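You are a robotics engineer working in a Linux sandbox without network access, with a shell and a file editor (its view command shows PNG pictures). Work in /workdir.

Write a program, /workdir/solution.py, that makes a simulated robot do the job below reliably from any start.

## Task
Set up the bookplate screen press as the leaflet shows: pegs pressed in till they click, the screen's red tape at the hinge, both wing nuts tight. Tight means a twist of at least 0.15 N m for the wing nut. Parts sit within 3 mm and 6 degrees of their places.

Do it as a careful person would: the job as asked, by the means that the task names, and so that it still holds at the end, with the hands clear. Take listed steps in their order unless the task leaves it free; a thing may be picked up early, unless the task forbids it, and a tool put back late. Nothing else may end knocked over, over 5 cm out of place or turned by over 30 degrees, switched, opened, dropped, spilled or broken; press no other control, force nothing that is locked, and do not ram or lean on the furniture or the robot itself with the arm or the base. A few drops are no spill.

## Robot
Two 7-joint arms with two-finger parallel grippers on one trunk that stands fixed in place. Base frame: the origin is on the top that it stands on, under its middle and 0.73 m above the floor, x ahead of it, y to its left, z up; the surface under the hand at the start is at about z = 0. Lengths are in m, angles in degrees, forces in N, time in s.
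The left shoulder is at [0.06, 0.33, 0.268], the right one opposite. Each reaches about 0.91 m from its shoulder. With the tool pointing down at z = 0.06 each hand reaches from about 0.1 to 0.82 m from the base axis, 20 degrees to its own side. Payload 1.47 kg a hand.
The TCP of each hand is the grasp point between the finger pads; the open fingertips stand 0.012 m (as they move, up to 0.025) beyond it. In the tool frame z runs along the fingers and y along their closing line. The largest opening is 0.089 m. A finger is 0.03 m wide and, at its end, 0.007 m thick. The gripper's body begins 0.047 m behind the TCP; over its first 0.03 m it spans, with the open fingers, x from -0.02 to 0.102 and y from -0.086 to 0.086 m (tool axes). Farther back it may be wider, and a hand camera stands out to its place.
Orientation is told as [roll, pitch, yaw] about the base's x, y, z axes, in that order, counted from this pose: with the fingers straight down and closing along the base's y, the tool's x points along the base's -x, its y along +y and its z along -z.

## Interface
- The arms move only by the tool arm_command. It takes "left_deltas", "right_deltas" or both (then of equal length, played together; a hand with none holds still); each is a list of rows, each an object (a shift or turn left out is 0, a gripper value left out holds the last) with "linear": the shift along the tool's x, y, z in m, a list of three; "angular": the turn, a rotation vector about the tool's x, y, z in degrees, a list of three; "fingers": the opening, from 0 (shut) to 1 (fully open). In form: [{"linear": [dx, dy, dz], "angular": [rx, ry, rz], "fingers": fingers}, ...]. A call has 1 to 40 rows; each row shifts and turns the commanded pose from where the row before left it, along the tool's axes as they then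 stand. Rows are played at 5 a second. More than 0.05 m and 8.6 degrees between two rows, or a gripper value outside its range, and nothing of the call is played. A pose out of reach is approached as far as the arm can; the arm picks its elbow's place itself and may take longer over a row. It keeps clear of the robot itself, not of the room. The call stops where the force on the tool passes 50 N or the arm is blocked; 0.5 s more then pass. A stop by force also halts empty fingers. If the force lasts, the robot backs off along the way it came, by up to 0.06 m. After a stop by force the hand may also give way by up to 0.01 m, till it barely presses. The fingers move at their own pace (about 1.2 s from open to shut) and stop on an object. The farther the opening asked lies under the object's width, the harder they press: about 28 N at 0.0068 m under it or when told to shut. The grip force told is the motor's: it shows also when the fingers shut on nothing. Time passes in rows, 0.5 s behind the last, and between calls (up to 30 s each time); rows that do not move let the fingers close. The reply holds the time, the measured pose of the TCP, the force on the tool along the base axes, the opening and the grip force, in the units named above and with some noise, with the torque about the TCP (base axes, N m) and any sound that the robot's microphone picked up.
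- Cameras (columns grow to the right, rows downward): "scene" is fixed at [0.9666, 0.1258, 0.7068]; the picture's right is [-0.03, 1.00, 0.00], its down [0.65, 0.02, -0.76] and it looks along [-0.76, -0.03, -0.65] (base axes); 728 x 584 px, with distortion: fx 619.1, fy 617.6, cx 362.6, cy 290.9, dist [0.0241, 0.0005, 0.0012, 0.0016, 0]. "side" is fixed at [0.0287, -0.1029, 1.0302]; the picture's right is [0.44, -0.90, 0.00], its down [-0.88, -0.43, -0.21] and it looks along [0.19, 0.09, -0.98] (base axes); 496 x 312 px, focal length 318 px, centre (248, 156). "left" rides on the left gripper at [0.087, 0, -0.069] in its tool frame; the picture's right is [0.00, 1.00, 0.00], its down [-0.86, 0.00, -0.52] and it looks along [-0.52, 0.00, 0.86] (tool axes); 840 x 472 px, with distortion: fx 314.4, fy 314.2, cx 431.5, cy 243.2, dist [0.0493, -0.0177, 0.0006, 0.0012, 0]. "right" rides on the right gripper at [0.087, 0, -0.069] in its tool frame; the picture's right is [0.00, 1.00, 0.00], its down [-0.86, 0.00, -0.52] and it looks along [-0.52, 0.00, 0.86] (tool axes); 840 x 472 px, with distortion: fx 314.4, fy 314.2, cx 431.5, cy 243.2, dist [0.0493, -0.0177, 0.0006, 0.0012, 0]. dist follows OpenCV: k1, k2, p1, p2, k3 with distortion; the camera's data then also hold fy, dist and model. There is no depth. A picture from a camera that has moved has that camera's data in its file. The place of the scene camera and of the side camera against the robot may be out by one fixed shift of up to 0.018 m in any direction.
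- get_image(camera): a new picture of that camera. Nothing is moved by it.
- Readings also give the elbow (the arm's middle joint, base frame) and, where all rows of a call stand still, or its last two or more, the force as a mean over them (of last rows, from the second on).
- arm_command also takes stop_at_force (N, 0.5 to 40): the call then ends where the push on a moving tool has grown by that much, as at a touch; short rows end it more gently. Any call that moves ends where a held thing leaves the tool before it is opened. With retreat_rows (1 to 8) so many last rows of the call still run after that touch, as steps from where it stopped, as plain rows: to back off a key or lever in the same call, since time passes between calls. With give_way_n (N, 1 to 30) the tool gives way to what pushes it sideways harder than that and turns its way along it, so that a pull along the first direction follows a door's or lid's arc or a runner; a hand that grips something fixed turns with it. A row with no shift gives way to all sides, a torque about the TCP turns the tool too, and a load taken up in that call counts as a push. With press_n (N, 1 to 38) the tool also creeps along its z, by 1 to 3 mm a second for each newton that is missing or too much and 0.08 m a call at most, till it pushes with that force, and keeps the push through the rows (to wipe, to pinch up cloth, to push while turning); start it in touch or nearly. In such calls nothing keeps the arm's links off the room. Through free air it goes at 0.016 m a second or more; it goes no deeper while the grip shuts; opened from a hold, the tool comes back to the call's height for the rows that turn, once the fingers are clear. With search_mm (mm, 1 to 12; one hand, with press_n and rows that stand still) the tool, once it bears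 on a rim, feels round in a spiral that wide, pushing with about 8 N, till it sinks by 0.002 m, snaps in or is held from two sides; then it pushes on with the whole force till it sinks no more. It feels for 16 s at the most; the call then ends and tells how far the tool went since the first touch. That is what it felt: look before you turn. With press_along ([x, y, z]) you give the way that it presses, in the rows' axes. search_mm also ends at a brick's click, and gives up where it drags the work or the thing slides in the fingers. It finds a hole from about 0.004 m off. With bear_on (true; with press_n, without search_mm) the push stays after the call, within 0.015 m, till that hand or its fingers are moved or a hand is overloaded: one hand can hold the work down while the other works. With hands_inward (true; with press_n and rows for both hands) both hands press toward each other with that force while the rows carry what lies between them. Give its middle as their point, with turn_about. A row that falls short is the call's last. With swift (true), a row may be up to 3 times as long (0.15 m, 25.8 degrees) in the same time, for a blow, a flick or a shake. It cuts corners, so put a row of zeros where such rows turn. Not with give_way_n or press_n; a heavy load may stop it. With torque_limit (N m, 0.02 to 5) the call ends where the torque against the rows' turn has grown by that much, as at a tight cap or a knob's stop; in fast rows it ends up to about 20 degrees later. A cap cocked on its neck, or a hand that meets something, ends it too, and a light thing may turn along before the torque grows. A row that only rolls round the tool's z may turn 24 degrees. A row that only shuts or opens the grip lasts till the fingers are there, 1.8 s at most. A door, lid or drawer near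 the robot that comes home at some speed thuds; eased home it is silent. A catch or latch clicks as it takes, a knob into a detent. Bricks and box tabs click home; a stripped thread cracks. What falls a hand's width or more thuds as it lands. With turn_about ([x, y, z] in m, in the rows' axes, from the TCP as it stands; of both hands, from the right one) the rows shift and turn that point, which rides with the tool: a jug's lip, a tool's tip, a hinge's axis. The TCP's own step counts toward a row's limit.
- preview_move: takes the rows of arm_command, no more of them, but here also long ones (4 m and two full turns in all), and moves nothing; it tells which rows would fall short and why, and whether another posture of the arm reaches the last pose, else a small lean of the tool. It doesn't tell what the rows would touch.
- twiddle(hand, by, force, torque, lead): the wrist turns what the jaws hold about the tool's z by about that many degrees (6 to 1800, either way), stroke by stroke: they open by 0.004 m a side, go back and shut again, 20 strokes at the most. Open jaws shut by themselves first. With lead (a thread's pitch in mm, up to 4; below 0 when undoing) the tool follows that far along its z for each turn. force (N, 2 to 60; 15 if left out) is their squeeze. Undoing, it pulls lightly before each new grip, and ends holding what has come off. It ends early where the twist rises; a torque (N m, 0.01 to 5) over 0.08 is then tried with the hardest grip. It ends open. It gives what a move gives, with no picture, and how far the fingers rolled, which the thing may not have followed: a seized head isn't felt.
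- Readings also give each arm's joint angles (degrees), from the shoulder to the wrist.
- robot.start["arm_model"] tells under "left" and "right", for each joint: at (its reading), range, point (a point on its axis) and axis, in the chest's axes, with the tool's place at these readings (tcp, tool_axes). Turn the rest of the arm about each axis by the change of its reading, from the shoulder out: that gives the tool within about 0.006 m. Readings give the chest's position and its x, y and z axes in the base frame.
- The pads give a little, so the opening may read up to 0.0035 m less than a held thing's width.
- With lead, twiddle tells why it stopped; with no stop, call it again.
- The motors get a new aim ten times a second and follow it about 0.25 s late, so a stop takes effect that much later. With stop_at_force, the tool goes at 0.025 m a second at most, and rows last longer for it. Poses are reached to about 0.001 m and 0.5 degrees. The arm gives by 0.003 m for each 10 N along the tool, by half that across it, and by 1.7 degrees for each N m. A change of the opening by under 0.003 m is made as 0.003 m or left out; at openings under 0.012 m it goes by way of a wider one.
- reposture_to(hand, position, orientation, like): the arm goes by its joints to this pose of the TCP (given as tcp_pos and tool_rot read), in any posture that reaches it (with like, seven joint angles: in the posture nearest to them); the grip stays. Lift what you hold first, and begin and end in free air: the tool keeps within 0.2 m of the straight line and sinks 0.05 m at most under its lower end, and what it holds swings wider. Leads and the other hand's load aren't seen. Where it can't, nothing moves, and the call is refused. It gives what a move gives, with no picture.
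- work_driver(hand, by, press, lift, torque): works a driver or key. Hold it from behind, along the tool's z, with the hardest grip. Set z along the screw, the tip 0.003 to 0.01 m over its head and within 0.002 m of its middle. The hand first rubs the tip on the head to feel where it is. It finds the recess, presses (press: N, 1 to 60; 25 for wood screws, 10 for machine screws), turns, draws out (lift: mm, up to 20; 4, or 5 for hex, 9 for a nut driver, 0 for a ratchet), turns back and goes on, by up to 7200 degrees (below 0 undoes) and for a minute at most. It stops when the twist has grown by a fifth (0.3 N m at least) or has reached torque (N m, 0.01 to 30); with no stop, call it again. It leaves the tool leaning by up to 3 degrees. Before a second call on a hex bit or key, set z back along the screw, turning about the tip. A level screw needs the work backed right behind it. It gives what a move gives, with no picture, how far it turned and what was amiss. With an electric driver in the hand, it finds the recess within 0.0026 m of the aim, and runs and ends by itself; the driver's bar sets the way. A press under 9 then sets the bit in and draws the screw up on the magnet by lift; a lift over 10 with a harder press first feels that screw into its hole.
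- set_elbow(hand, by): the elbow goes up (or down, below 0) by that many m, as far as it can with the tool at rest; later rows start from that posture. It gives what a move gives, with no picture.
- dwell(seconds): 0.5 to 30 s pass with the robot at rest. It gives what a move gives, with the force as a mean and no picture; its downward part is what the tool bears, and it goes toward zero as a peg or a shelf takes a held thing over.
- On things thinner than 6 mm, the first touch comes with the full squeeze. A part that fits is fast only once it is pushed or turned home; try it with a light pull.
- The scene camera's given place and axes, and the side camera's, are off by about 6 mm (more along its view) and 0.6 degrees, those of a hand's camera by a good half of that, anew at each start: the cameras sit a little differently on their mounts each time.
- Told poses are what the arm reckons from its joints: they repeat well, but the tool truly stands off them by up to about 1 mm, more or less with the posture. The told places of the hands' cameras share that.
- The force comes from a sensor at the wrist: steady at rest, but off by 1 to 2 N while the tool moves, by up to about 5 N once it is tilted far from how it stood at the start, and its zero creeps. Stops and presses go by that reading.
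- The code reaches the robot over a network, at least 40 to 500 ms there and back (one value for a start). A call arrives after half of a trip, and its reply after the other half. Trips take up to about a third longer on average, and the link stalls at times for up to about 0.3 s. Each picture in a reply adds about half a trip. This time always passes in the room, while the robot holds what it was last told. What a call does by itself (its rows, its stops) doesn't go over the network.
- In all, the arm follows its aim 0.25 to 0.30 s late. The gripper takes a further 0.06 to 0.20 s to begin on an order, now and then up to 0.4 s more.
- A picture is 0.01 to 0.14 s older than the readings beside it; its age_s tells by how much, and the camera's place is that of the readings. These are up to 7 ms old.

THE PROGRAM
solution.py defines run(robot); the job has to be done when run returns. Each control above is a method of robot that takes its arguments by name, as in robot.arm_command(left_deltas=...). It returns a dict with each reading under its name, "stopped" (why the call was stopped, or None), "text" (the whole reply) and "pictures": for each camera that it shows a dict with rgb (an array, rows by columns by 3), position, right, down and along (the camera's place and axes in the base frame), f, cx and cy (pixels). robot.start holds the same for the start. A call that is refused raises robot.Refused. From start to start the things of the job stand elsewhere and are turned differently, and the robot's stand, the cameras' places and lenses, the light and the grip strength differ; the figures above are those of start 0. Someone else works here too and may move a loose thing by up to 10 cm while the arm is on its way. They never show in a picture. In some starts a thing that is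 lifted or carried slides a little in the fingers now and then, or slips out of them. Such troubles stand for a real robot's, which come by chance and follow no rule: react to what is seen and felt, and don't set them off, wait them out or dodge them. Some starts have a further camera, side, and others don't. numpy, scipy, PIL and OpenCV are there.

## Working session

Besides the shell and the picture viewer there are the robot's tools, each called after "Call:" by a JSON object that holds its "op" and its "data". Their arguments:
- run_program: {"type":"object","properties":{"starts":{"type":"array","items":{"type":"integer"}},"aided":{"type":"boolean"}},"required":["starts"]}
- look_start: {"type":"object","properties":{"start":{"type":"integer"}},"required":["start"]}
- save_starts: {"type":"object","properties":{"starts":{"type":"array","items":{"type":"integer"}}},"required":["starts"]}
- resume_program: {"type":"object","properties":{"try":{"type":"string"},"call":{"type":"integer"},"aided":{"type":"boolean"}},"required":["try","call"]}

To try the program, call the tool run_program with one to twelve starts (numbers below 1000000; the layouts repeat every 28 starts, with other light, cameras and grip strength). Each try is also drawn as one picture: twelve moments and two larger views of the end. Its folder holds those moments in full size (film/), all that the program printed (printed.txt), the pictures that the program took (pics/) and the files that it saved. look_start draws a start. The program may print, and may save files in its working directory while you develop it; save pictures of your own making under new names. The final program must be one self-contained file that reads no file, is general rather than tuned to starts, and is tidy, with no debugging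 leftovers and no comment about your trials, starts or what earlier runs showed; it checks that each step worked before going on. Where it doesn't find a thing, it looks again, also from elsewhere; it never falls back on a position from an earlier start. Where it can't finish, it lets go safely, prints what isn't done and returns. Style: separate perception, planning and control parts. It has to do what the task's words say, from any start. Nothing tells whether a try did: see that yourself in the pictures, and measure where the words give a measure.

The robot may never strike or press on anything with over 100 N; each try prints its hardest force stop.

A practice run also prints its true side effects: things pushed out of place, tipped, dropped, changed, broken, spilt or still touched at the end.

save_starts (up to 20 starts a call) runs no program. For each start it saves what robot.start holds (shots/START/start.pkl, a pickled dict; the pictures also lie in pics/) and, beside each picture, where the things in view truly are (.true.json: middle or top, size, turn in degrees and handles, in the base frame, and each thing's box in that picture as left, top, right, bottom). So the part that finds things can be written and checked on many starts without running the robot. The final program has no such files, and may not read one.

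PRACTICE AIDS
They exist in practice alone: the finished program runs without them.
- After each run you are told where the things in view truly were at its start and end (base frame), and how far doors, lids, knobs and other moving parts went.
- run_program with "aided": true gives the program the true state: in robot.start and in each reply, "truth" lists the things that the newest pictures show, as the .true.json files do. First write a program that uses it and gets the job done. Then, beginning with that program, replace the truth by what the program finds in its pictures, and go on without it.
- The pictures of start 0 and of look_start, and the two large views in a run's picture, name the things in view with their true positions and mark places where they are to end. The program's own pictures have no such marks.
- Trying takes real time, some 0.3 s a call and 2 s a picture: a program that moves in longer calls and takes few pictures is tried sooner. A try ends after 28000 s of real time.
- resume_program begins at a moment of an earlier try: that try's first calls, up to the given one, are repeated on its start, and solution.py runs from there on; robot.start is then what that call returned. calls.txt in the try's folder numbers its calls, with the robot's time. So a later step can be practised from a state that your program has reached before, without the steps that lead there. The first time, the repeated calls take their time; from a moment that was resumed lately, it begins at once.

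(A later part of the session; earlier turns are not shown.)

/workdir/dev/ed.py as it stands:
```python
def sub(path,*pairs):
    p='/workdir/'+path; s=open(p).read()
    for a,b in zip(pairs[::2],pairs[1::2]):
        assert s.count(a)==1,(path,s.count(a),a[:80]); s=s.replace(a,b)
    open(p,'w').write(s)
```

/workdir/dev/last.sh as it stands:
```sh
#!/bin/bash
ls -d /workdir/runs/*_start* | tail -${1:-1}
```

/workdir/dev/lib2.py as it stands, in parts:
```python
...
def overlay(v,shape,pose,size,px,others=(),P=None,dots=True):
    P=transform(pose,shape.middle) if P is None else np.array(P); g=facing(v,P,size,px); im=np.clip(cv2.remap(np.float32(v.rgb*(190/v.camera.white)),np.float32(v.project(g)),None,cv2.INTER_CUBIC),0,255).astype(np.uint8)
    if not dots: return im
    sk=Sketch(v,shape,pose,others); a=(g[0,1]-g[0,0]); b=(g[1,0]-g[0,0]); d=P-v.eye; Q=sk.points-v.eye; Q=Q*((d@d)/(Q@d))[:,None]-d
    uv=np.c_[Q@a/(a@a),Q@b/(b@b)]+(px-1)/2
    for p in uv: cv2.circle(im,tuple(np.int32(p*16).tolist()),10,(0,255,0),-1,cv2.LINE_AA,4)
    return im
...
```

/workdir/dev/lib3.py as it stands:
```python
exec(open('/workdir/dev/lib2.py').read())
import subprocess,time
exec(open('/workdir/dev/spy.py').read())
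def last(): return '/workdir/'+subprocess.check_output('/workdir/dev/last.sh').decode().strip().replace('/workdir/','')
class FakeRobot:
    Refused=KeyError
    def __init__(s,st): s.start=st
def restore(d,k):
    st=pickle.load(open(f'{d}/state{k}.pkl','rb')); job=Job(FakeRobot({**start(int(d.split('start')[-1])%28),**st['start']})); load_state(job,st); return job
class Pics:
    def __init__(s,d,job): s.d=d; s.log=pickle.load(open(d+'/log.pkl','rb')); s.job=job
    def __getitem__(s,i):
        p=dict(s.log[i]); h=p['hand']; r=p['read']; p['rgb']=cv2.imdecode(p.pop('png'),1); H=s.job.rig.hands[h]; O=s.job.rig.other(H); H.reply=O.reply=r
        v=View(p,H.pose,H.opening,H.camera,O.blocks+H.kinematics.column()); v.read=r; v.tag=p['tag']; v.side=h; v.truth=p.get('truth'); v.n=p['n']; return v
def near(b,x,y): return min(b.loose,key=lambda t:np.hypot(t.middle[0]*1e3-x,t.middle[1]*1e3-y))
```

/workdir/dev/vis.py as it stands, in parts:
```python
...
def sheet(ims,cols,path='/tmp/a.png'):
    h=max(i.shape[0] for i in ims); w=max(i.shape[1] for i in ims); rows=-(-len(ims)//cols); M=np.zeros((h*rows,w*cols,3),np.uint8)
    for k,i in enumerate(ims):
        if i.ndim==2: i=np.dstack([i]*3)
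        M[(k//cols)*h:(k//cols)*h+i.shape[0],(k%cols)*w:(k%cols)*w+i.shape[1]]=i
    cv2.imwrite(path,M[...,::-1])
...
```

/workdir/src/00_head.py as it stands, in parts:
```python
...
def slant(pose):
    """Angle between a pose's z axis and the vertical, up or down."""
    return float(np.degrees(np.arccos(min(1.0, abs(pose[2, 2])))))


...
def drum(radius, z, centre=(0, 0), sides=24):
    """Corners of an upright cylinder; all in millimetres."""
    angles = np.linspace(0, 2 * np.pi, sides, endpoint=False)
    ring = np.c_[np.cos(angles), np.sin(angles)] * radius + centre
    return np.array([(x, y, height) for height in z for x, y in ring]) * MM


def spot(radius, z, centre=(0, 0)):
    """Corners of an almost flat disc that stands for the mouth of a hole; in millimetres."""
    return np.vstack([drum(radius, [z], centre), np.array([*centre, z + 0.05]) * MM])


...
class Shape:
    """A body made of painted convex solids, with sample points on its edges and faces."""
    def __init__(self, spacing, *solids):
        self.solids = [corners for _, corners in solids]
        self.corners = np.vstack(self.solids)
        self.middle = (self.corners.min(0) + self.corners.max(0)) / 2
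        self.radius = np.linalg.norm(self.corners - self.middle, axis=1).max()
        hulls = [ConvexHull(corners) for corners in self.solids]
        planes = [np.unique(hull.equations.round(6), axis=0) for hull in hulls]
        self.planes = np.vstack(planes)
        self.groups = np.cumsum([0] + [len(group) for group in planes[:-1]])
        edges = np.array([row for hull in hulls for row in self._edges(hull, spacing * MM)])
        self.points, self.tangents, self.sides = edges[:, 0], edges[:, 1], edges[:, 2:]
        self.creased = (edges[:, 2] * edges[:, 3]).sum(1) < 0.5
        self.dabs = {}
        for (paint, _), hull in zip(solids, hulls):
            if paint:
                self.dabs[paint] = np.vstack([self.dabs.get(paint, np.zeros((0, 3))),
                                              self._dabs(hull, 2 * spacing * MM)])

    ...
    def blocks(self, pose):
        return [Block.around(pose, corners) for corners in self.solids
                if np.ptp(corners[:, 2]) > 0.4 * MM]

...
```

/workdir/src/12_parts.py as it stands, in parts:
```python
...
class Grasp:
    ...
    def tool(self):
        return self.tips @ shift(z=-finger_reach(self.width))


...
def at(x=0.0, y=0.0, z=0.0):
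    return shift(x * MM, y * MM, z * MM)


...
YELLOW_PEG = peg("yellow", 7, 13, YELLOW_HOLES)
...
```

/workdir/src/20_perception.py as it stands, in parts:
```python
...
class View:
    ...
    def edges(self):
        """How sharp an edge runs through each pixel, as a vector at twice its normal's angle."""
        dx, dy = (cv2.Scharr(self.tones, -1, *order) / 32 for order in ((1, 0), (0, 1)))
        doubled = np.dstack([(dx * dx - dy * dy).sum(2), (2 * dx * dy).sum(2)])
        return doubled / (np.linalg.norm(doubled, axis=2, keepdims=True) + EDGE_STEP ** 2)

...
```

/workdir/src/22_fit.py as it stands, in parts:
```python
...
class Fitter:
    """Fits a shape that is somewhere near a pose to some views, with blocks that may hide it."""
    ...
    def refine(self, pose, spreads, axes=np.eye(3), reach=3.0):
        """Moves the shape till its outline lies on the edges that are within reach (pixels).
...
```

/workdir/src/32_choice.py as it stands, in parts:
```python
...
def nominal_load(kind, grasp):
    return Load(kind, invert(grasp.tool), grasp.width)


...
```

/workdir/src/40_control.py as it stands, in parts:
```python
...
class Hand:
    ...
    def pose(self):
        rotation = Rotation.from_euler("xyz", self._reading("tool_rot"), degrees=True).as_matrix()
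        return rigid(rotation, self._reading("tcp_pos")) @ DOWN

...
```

View /tmp/a.png

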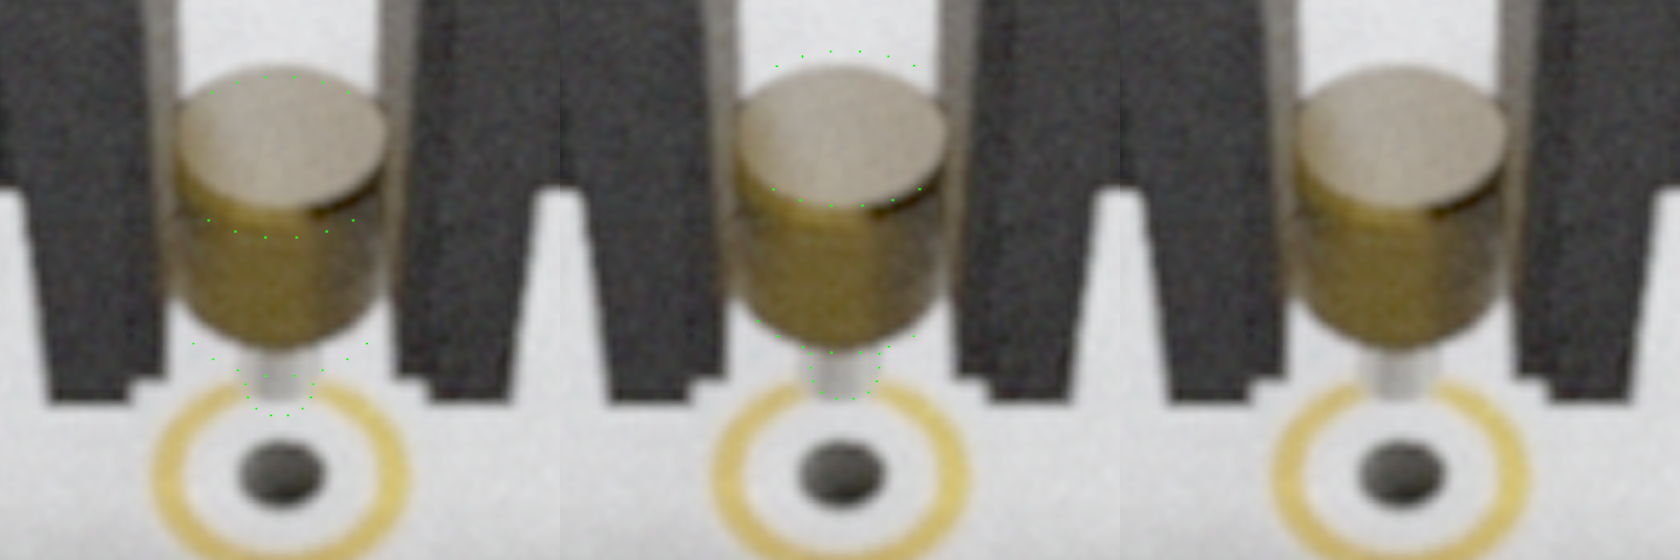

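```bash
cd /workdir && python3 - <<'E'
import sys; sys.path.insert(0,'/workdir/dev')
from ed import sub
sub('src/00_head.py','''def spot(radius''','''def turned(*profile):
    """Corners of a convex body of revolution from pairs of radius and height in millimetres."""
    return np.vstack([drum(radius, [height]) for radius, height in profile])


def spot(radius''','''        self.creased = (edges[:, 2] * edges[:, 3]).sum(1) < 0.5
''','''        on_level_face = np.abs(self.sides[..., 2]).max(1) > 0.99
        self.creased = (edges[:, 2] * edges[:, 3]).sum(1) < np.where(on_level_face, 0.8, 0.5)
''')
E
cat > /tmp/t.py <<'E'
exec(open('/workdir/dev/lib3.py').read())
job=restore('/workdir/runs/018_start0',0); b=job.bench
def mk(r,h,c,rs,tip,dh=0): return Shape(1.5,('yellow',turned((r-c,0),(r,c),(r,h-c+dh),(r-c,h+dh))),('steel',turned((rs,0),(rs,-10+tip),(rs-tip,-10))))
cases=[]
for d in ('018_start0','019_start0'):
    P=Pics('/workdir/runs/'+d,job); o=17 if d[2]=='8' else 0
    for i,(x,y) in ((o,(302,-49)),(o+1,(298,-93)),(o,(171,-217)),(o+1,(171,-217))):
        th=near(b,x,y); cases.append((P[i],th.pose,b.blocks(th),(2,2,.5,.5,.5,3)))
    v=P[o+2]; cases.append((v,v.tool@nominal_load(YELLOW_PEG,YELLOW_PEG.puts[0]).pose@at(z=.8),[],(.5,1,2,.5,.7,.5)))
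for nm,S in [('old',YELLOW_PEG.shape)]+[((r,c,rs,tip),mk(r,13,c,rs,tip)) for r,c,rs,tip in ((7,.4,2.8,1),(7,.7,2.8,1),(7,1,2.8,1),(7,.7,2.5,1),(7,.7,3,1.5),(6.8,.7,2.8,1))]:
    F=[Fitter(S,p,[v],o).refine(p,sp) for v,p,o,sp in cases]
    print(nm,' '.join('%.2f'%f.edge for f in F),'%.3f'%np.mean([f.edge for f in F]),[f.pose[:3,3]*1e3 for f in (F[0],F[1],F[4],F[9])],round(slant(F[4].pose),1))
S=mk(7,13,.7,2.8,1); sheet([np.uint8(255*(overlay(v,S,Fitter(S,p,[v],o).refine(p,sp).pose,.034,400,o)/255.)**.7) for v,p,o,sp in (cases[0],cases[2],cases[3],cases[4])],4)
E
python3 /tmp/t.py
```

```text
old 0.80 0.83 0.67 0.00 0.57 0.78 0.83 0.67 0.00 0.57 0.572 [array([301.3, -49.3,  13.5]), array([298.2, -93.2,  13.9]), array([372.3, 154.9,  42.2]), array([372.5, 155.1,  42.9])] 0.2
(7, 0.4, 2.8, 1) 0.80 0.80 0.68 0.00 0.81 0.78 0.81 0.64 0.00 0.81 0.613 [array([301.5, -49.5,  13.5]), array([298.5, -93.2,  13.8]), array([372.2, 155.4,  41.1]), array([372.3, 154.8,  42. ])] 0.4
(7, 0.7, 2.8, 1) 0.79 0.79 0.69 0.00 0.83 0.77 0.80 0.65 0.00 0.79 0.612 [array([301.5, -49.6,  13.6]), array([298.8, -93.2,  13.9]), array([372.3, 155.2,  41.3]), array([372.2, 154.8,  41.8])] 0.3
(7, 1, 2.8, 1) 0.75 0.79 0.69 0.00 0.78 0.74 0.80 0.66 0.00 0.79 0.599 [array([301.5, -49.5,  13.8]), array([298.7, -93.2,  14. ]), array([372.6, 155.3,  41.7]), array([372.6, 154.8,  42.2])] 0.4
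(7, 0.7, 2.5, 1) 0.79 0.79 0.70 0.00 0.83 0.77 0.80 0.68 0.00 0.86 0.622 [array([301.5, -49.6,  13.6]), array([298.8, -93.2,  13.9]), array([372.3, 155.1,  41.3]), array([372.4, 154.8,  41.9])] 0.3
(7, 0.7, 3, 1.5) 0.79 0.79 0.71 0.00 0.80 0.77 0.80 0.67 0.00 0.81 0.615 [array([301.5, -49.6,  13.6]), array([298.8, -93.2,  13.9]), array([372.3, 155.2,  41.3]), array([372.3, 154.8,  41.8])] 0.4
(6.8, 0.7, 2.8, 1) 0.77 0.79 0.69 0.00 0.78 0.76 0.80 0.65 0.00 0.79 0.604 [array([301.6, -49.6,  13.8]), array([298.6, -93.2,  14.1]), array([372.5, 155.2,  41.6]), array([372.5, 154.8,  42.1])] 0.4
```

View /tmp/a.png

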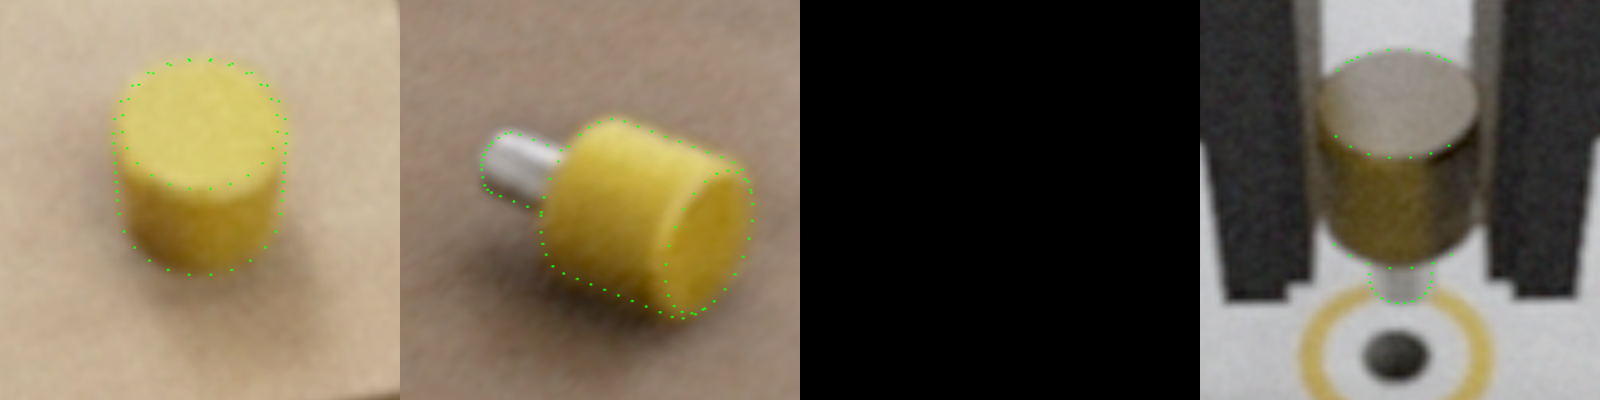

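```bash
cd /workdir && ls && ls src dev runs && wc -l src/*
```

```text
__pycache__
dev
pics
runs
shots
solution.py
src
start0
dev:
build.sh
cal.pkl
cal0.py
collect.py
corr0.pkl
dims.py
e1.py
e2.py
ed.py
fits.pkl
last.sh
lib.py
lib2.py
lib3.py
mk.sh
nt.sh
rec.py
showfits.py
spy.py
t_find.py
t_plan.py
t_why.py
tr.sh
truth.py
vis.py
world.py
xlib.py
xp.py

runs:
002_start1
004_start0
005_start0
006_start0
007_start0
008_start0
009_start31
009_start32
009_start33
010_start0
011_start0
012_start0
013_start0
014_start0
015_start34
015_start38
015_start41
015_start48
016_start36
016_start39
016_start44
016_start66
016_start69
017_start0
018_start0
019_start0

src:
00_head.py
10_shapes.py
12_parts.py
20_perception.py
22_fit.py
24_bench.py
30_planning.py
32_choice.py
40_control.py
50_job.py
   211 src/00_head.py
    80 src/10_shapes.py
   165 src/12_parts.py
   225 src/20_perception.py
   161 src/22_fit.py
   253 src/24_bench.py
   204 src/30_planning.py
   281 src/32_choice.py
   244 src/40_control.py
   367 src/50_job.py
  2191 total
```

```bash
cd /workdir && cat src/00_head.py src/10_shapes.py
```

```text
"""Sets up the bookplate screen press in the order of its leaflet.

The file has five parts: geometry and dimensions, perception, planning, control and the job.
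Lengths are in metres, angles in degrees, forces in newtons; a pose is a 4 x 4 matrix.
"""
import itertools
from dataclasses import dataclass, field, replace
from functools import cached_property, lru_cache, partial

import cv2
import numpy as np
from scipy.optimize import least_squares
from scipy.spatial import ConvexHull
from scipy.spatial.transform import Rotation


class Trouble(Exception):
    """A step did not work out."""


# ======================================================================================
# Geometry
# ======================================================================================

MM = 0.001


def rigid(rotation=np.eye(3), position=(0, 0, 0)):
    pose = np.eye(4)
    pose[:3, :3], pose[:3, 3] = rotation, position
    return pose


def shift(x=0.0, y=0.0, z=0.0):
    return rigid(position=(x, y, z))


def turn(axis, degrees):
    i, j = {"x": (1, 2), "y": (2, 0), "z": (0, 1)}[axis]
    cos, sin = np.cos(np.radians(degrees)), np.sin(np.radians(degrees))
    pose = np.eye(4)
    pose[i, i], pose[i, j], pose[j, i], pose[j, j] = cos, -sin, sin, cos
    return pose


def nudge(step):
    """The pose of a shift (step[:3]) and a rotation vector in radians (step[3:])."""
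    return rigid(cv2.Rodrigues(np.array(step[3:], float))[0], step[:3])


def invert(pose):
    return rigid(pose[:3, :3].T, -pose[:3, :3].T @ pose[:3, 3])


def transform(pose, points):
    return np.asarray(points, float) @ pose[:3, :3].T + pose[:3, 3]


def difference(a, b):
    """The shift and the rotation vector (degrees) that take pose a to pose b, in a's axes."""
    step = invert(a) @ b
    return step[:3, 3], Rotation.from_matrix(step[:3, :3]).as_rotvec(degrees=True)


def gap(a, b):
    """Distance and angle between two poses."""
    return tuple(float(np.linalg.norm(part)) for part in difference(a, b))


def blend(a, b, share):
    linear, angular = difference(a, b)
    return a @ nudge(share * np.r_[linear, np.radians(angular)])


def heading(pose, axis=0):
    """Compass direction of one of a pose's axes."""
    return float(np.degrees(np.arctan2(pose[1, axis], pose[0, axis])))


def slant(pose):
    """Angle between a pose's z axis and the vertical, up or down."""
    return float(np.degrees(np.arccos(min(1.0, abs(pose[2, 2])))))


def box(x, y, z):
    """Corners of a box from its three ranges in millimetres."""
    return np.array(list(itertools.product(x, y, z)), float) * MM


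def drum(radius, z, centre=(0, 0), sides=24):
    """Corners of an upright cylinder; all in millimetres."""
    angles = np.linspace(0, 2 * np.pi, sides, endpoint=False)
    ring = np.c_[np.cos(angles), np.sin(angles)] * radius + centre
    return np.array([(x, y, height) for height in z for x, y in ring]) * MM


def turned(*profile):
    """Corners of a convex body of revolution from pairs of radius and height in millimetres."""
    return np.vstack([drum(radius, [height]) for radius, height in profile])


def spot(radius, z, centre=(0, 0)):
    """Corners of an almost flat disc that stands for the mouth of a hole; in millimetres."""
    return np.vstack([drum(radius, [z], centre), np.array([*centre, z + 0.05]) * MM])


DOWN = turn("y", 180)


@dataclass(eq=False)
class Block:
    """An obstacle: a box with rounded edges, given by its middle's pose and its half sizes."""
    pose: np.ndarray
    half: np.ndarray
    radius: float = 0.0

    @classmethod
    def around(cls, pose, corners, radius=0.0):
        low, high = corners.min(0), corners.max(0)
        return cls(pose @ shift(*(low + high) / 2), (high - low) / 2, radius)

    def _local(self, points):
        return (points - self.pose[:3, 3]) @ self.pose[:3, :3]

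    @property
    def corners(self):
        if not self.radius:
            return transform(self.pose, box(*[(-1, 1)] * 3) / MM * self.half)
        signs = np.array([row for row in itertools.product((-1, 0, 1), repeat=3) if any(row)])
        bulge = signs / np.linalg.norm(signs, axis=1, keepdims=True) * self.radius
        return transform(self.pose, signs * self.half + bulge)

    def distance(self, points):
        excess = np.abs(self._local(points)) - self.half
        outside = np.linalg.norm(np.maximum(excess, 0), axis=-1)
        return outside + np.minimum(excess.max(-1), 0) - self.radius

    def hides(self, points, eye):
        """Which points this block hides from an eye."""
        points, half = self._local(points), self.half + 0.8 * self.radius
        rays = self._local(eye) - points + 1e-12
        near, far = (-half - points) / rays, (half - points) / rays
        return (np.maximum(np.minimum(near, far).max(1), 0.01)
                < np.minimum(np.maximum(near, far).min(1), 1))


class Shape:
    """A body made of painted convex solids, with sample points on its edges and faces."""

    def __init__(self, spacing, *solids):
        self.solids = [corners for _, corners in solids]
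        self.corners = np.vstack(self.solids)
        self.middle = (self.corners.min(0) + self.corners.max(0)) / 2
        self.radius = np.linalg.norm(self.corners - self.middle, axis=1).max()
        hulls = [ConvexHull(corners) for corners in self.solids]
        planes = [np.unique(hull.equations.round(6), axis=0) for hull in hulls]
        self.planes = np.vstack(planes)
        self.groups = np.cumsum([0] + [len(group) for group in planes[:-1]])
        edges = np.array([row for hull in hulls for row in self._edges(hull, spacing * MM)])
        self.points, self.tangents, self.sides = edges[:, 0], edges[:, 1], edges[:, 2:]
        on_level_face = np.abs(self.sides[..., 2]).max(1) > 0.99
        self.creased = (edges[:, 2] * edges[:, 3]).sum(1) < np.where(on_level_face, 0.8, 0.5)
        self.dabs = {}
        for (paint, _), hull in zip(solids, hulls):
            if paint:
                self.dabs[paint] = np.vstack([self.dabs.get(paint, np.zeros((0, 3))),
                                              self._dabs(hull, 2 * spacing * MM)])

    @staticmethod
    def _edges(hull, spacing):
        for face, neighbours in enumerate(hull.neighbors):
            for opposite, other in enumerate(neighbours):
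                sides = hull.equations[[face, other], :3]
                if other > face and sides[0] @ sides[1] < 0.995:
                    a, b = hull.points[np.delete(hull.simplices[face], opposite)]
                    length = np.linalg.norm(b - a)
                    count = max(1, round(length / spacing))
                    for share in (np.arange(count) + 0.5) / count:
                        yield a + share * (b - a), (b - a) / length, *sides

    @staticmethod
    def _dabs(hull, spacing):
        triangles = hull.points[hull.simplices]
        spans = triangles[:, 1:] - triangles[:, :1]
        areas = np.linalg.norm(np.cross(spans[:, 0], spans[:, 1]), axis=1)
        random, count = np.random.default_rng(0), int(hull.area / spacing ** 2) + 1
        faces = random.choice(len(areas), count, p=areas / areas.sum())
        points = np.einsum("ni,nij->nj", random.dirichlet((1, 1, 1), count), triangles[faces])
        return points + 0.1 * MM * hull.equations[faces, :3]

    def blocks(self, pose):
        return [Block.around(pose, corners) for corners in self.solids
                if np.ptp(corners[:, 2]) > 0.4 * MM]

    def hides(self, points, eye):
        """Which points this body hides from an eye; both are given in its own frame."""
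        here = points @ self.planes[:, :3].T + self.planes[:, 3]
        there = self.planes[:, :3] @ eye + self.planes[:, 3]
        crossing = here / np.where(here == there, 1e-9, here - there)
        enters = np.where(here > 0, np.where(there > 0, 2, crossing), 0)
        leaves = np.where((here <= 0) & (there > 0), crossing, 1)
        return (np.maximum.reduceat(enters, self.groups, axis=1)
                < np.minimum.reduceat(leaves, self.groups, axis=1)).any(1)

    def outline(self, eye):
        """The indices of the edge points that show from an eye."""
        facing = np.einsum("nij,nj->ni", self.sides, eye - self.points) > 0
        drawn = np.flatnonzero(np.where(facing.all(1), self.creased, facing.any(1)))
        lifted = (self.points[drawn] + 0.1 * MM * self.sides[drawn].sum(1)
                  + 0.002 * (eye - self.points[drawn]))
        return drawn[~self.hides(lifted, eye)]


# ======================================================================================
# Dimensions
# ======================================================================================

# ---- The robot

MAX_OPENING = 89 * MM
PAD_HALF_WIDTH = 15.5 * MM
CAMERA_SEAT = np.array([87, 0, -69]) * MM
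HAND_BOXES = [box((-24, 24), (-53, 53), (-65, -42)),
              box((-37, 37), (-55, 55), (-150, -65)),
              box((72, 103), (-18, 18), (-112, -61)),
              box((37, 72), (-18, 18), (-130, -85))]
MAST = [Block.around(np.eye(4), box((-2, 2), (-2, 2), (-50, 0)), 47 * MM),
        Block.around(np.eye(4), box((-100, 70), (-25, 25), (88, 108))),
        Block.around(np.eye(4), box((-32, 32), (-32, 32), (30, 90))),
        Block.around(shift(z=0.1) @ turn("y", -12), box((-18, 18), (-16, 16), (0, 900)))]
TABLE = Block.around(np.eye(4), box((-500, 1000), (-1000, 1000), (-100, 0)))


def finger_reach(opening):
    """How far the fingertips stand beyond the TCP; they swing on 55 mm links."""
    return 25.4 * MM - 55 * MM + np.sqrt((55 * MM) ** 2 - (opening / 2 - 9 * MM) ** 2)


def finger_boxes(opening):
    """Pad, backing and knuckle of both fingers in the tool frame."""
    side, tip = opening / 2 / MM, finger_reach(opening) / MM
    return [box(x, sign * (side + np.array(y)), tip + np.array(z))
            for x, y, z in (((-15.5, 15.5), (0, 7), (-42, 0)),
                            ((-9, 9), (7, 13), (-50, -8)),
                            ((-15, 15), (0, 19), (-70, -42)),
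                            ((-12, 12), (19, 50 - side / 5), (-88, -56)))
            for sign in (1, -1)]


# ---- The press board. Its frame lies on the table under the middle of the hinge; x points from
# the pegs to the hinge.

BOARD_TOP = 20 * MM
YELLOW_HOLES = np.array([(-85, 25, 20), (-85, -25, 20), (-122, 54, 20)]) * MM
BLACK_HOLES = np.array([(-187, 68, 20), (-187, -68, 20)]) * MM
RINGS = np.vstack([YELLOW_HOLES, BLACK_HOLES])
RING_RADIUS = 8.15 * MM
STUDS = np.array([(-32, 55, 0), (-32, -55, 0)]) * MM
SLOT = np.array([-132, -110, 20]) * MM
TABLE_TOP = box((-530, 270), (-610, 610), [0])


def board_shape():
    solids = [box((-212.2, 10.3), (-125.1, 105.2), (0, 19.9)),
              box((-65, -3), (-89, 89), (31, 34)),
              box((-46, -42.7), (-89, 89), (34, 43)),
              box((-183.8, -80.2), (-121, -99), (20, 32.1)),
              np.vstack([box((-178, -86), (-113.6, -106.4), [32.1]), SLOT + (0, 0, 12.2 * MM)])]
    for side in (1, -1):
        solids += [box((-65, -46), (side * 86, side * 89), (34, 43)),
                   box((-21.5, -6.5), (side * 39, side * 42), (34, 41)),
                   box((-21.5, -6.5), (side * 68, side * 71), (34, 41)),
                   box((-7, 7), (side * 90.2, side * 101), (20, 39.5)),
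                   drum(2.8, (34, 84), (-32, side * 55), 12),
                   drum(2.8, (20, 26), (-122, side * 36), 12)]
    solids += [spot(radius, 20, ring[:2]) for ring in RINGS / MM for radius in (3, 7.1, 9.3)]
    return Shape(3, *[(None, corners) for corners in solids])


BOARD = board_shape()

# ---- The leaflet. Its frame lies under the middle of its lower edge; x points away from the press.

LEAFLET_LEAN = turn("y", 30)
LEAFLET_HALF_WIDTH = 210 * MM


def leaflet_blocks(pose, half_width=LEAFLET_HALF_WIDTH):
    across = (-half_width / MM, half_width / MM)
    return [Block.around(pose @ LEAFLET_LEAN, box((0, 90), across, (0, 307))),
            Block.around(pose, box((0, 195), across, (0, 8)))]
```

```bash
cd /workdir && cat src/12_parts.py
```

```text
# ---- The loose things

@dataclass(eq=False)
class Grasp:
    """A way to hold a part: the frame between the fingertips in the part's frame.

    The slack is what a part that lies askew between the fingers adds to its width.
    """
    tips: np.ndarray
    width: float
    cost: float = 0.0
    slack: float = 0.0

    @property
    def tool(self):
        return self.tips @ shift(z=-finger_reach(self.width))


def grasps(base, width, leans=(0,), yaws=(0,), cost=0.0, slack=0.0):
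    """The grasps at one place; base lies between the fingertips with its z toward the hand.

    A leaning pad keeps its lower corner level with the base and close to it.
    """
    found = []
    for yaw, lean in itertools.product(yaws, leans):
        corner = min(PAD_HALF_WIDTH, 2.5 * MM / np.tan(np.radians(abs(lean) + 1e-6)))
        tips = (base @ turn("z", yaw) @ shift(x=np.sign(lean) * corner) @ turn("y", lean)
                @ shift(x=-np.sign(lean) * PAD_HALF_WIDTH) @ DOWN)
        found.append(Grasp(tips, width * MM, cost + abs(lean) / 50, slack * MM))
    return found


@dataclass(eq=False)
class Kind:
    """A kind of loose thing.

    paint:    the colour by which it is looked for
    rests:    its poses at rest over the table's origin
    period:   the least turn about its z that leaves it looking the same
    spreads:  how far it may lie off a guess at such a pose, along (mm) and about (degrees) each axis
    clarity:  the least match of its outline that is believed
    seats:    its places on the press, in the board's frame
    rims:     heights above a seat at which it catches if it is off to one side, the top one first
    play:     the height above a seat at which a light push leaves it
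    puts:     grasps with which it can be set into a seat
    takes:    further grasps, which call for the other hand to take it over
    """
    name: str
    shape: Shape
    paint: str
    rests: list
    period: float = 360
    spreads: tuple = (5, 5, 0.5, 0.5, 0.5, 8)
    clarity: float = 0.5
    seats: list = ()
    rims: tuple = ()
    play: float = 0.0
    puts: list = ()
    takes: list = ()

    @property
    def twins(self):
        """The turns that leave it looking the same."""
        return [turn("z", yaw) for yaw in np.arange(0, 360, self.period)]


def at(x=0.0, y=0.0, z=0.0):
    return shift(x * MM, y * MM, z * MM)


ROUND = 15
LEANS = (0, -15, 15, -30, 30)
BOTH_WAYS = (0, 180)
ON_ITS_SIDE = turn("x", 90)
UPSIDE_DOWN = turn("x", 180)
FROM_THE_SIDE = invert(ON_ITS_SIDE)


def peg(paint, radius, height, holes):
    """A peg's frame lies on its axis under its head."""
    shape = Shape(1.5, (paint, drum(radius, (0.2, height - 0.2))),
                  ("steel", drum(2.3, (-9.7, 0.2), sides=12)))
    shank = FROM_THE_SIDE @ turn("z", 90) @ at(x=17, z=-5)
    return Kind(f"{paint} peg", shape, paint, period=ROUND,
                rests=[at(z=14), at(z=radius) @ ON_ITS_SIDE, at(z=height) @ UPSIDE_DOWN],
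                seats=[shift(*hole) for hole in holes], rims=(10 * MM,), play=4 * MM,
                puts=grasps(at(z=5), 2 * radius, LEANS),
                takes=grasps(shank, 6, yaws=BOTH_WAYS) + grasps(at(z=-2) @ UPSIDE_DOWN, 6))


def wing(side):
    contour = [(5, 0.6), (9.4, 1.8), (18, 10.4), (18.1, 18.5), (12, 19.4), (5, 11.6)]
    return np.array([(side * x, y, z) for x, z in contour for y in (-1.5, 1.5)]) * MM


YELLOW_PEG = peg("yellow", 7, 13, YELLOW_HOLES)
BLACK_PEG = peg("black", 8, 14, BLACK_HOLES)
PLATEN = Kind(
    "platen", Shape(3, ("teal", box((-29, 29), (-46, 46), (0.3, 11.7))),
                    (None, spot(3.35, 11.7, (0, 36))), (None, spot(3.35, 11.7, (0, -36)))),
    "teal", [at()], period=180, seats=[at(-122, 0, 20)], rims=(13 * MM, 6 * MM),
    puts=grasps(at(z=3), 58, LEANS, [90]))
SCREEN = Kind(
    "screen", Shape(5, ("pine", box((55, 75), (-85, 85), (0.3, 19.7))),
                    ("pine", box((-75, -55), (-85, 85), (0.3, 19.7))),
                    ("pine", box((-55, 55), (65, 85), (0.3, 19.7))),
                    ("pine", box((-55, 55), (-85, -65), (0.3, 19.7))),
                    ("blue", box((-55, 55), (-65, 65), (0, 0.5))),
                    ("red", box((55, 72.8), (-22, 22), (19.7, 20)))),
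    "blue", [at()], seats=[at(-122.6, 0, 34)], rims=(9 * MM,),
    puts=[grasp for bar in (at(0, 75, 4), at(0, -75, 4), at(-65, 0, 4) @ turn("z", 90))
          for grasp in grasps(bar, 20, LEANS, BOTH_WAYS)])
JAW = Kind(
    "jaw", Shape(2, ("red", box((-31.8, 21.8), (-11.9, 11.9), (0.2, 7.8))),
                 ("red", box((14.2, 21.8), (-11.9, 11.9), (-19.8, 0.2))), (None, spot(3.5, 7.8))),
    "red", [at(z=12.8) @ turn("y", -23), at(z=26), at(z=12) @ ON_ITS_SIDE,
            at(z=12) @ FROM_THE_SIDE, at(z=8) @ UPSIDE_DOWN],
    spreads=(5, 5, 2, 4, 4, 8), seats=[shift(*stud) @ at(z=54) for stud in STUDS],
    rims=(30 * MM, 7 * MM), puts=grasps(at(z=2), 24, LEANS, BOTH_WAYS))
SPACER = Kind(
    "spacer", Shape(1.5, ("white", drum(8.1, (0.75, 8.25))), (None, spot(3.25, 8.25))),
    "white", [at(), at(z=8) @ ON_ITS_SIDE], period=ROUND, clarity=0.62,
    seats=[shift(*stud) @ at(z=62) for stud in STUDS], rims=(22 * MM,),
    puts=grasps(at(z=2), 16, LEANS))
NUT = Kind(
    "wing nut", Shape(1.5, ("steel", drum(6.8, (0.2, 10.8))), ("steel", wing(1)),
                      ("steel", wing(-1)), (None, spot(3.2, 10.8))),
    "steel", [at(), at(z=7) @ ON_ITS_SIDE, at(z=19.5) @ UPSIDE_DOWN], period=180,
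    clarity=0.4,
    seats=[shift(*stud) @ at(z=71) for stud in STUDS], rims=(13 * MM,), play=6.7 * MM,
    puts=grasps(at(z=2), 14, LEANS),
    takes=grasps(FROM_THE_SIDE @ turn("z", 90) @ at(x=-8, z=-5), 36, yaws=BOTH_WAYS))
NUT_GRIP, = grasps(at(z=3), 14)
WING_ROOM = 46 * MM
THREAD_LEAD = 1.2 * MM
SQUEEGEE = Kind(
    "squeegee", Shape(3, ("beech", np.vstack([box((-44.8, 44.8), (-8, 8), (22, 49.5)),
                                              box((-42, 42), (-5.2, 5.2), [52])])),
                      ("orange", box((-44.8, 44.8), (-2.9, 2.9), (0, 22)))),
    "orange", [at(), at(z=8) @ ON_ITS_SIDE], period=180, spreads=(5, 5, 1.5, 3, 3, 8), clarity=0.45,
    seats=[shift(*SLOT)], rims=(12 * MM,),
    puts=[grasp for x in (0, -12, 12, -25, 25)
          for grasp in grasps(at(x, 0, 36), 16, LEANS, cost=abs(x) / 60)],
    takes=[grasp for x in (-32, 32)
           for grasp in grasps(FROM_THE_SIDE @ at(x, -26, -5.5), 52, yaws=BOTH_WAYS)])
RACK = Kind("peg rack", Shape(5, ("pine", box((-90, 48), (-57, 29), (0, 14))),
                              ("pine", box((52, 90), (-54, 58), (0, 5))),
                              ("pine", box((61, 83), (-50, 54), (5, 21)))),
            "pine", [at()], clarity=0.55)
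JAW_REST = Kind("jaw rest", Shape(5, ("pine", box((-62, 62), (-30, 30), (0, 6))),
                                  ("pine", box((-62, 62), (-30, -10), (6, 26)))),
                "pine", [at()], clarity=0.6)


@dataclass(eq=False)
class Load:
    """A thing in a hand: its pose in the tool frame and the opening at which it is held."""
    kind: Kind
    pose: np.ndarray
    width: float


STEPS = [YELLOW_PEG, BLACK_PEG, PLATEN, SCREEN, JAW, SPACER, NUT, SQUEEGEE]
```

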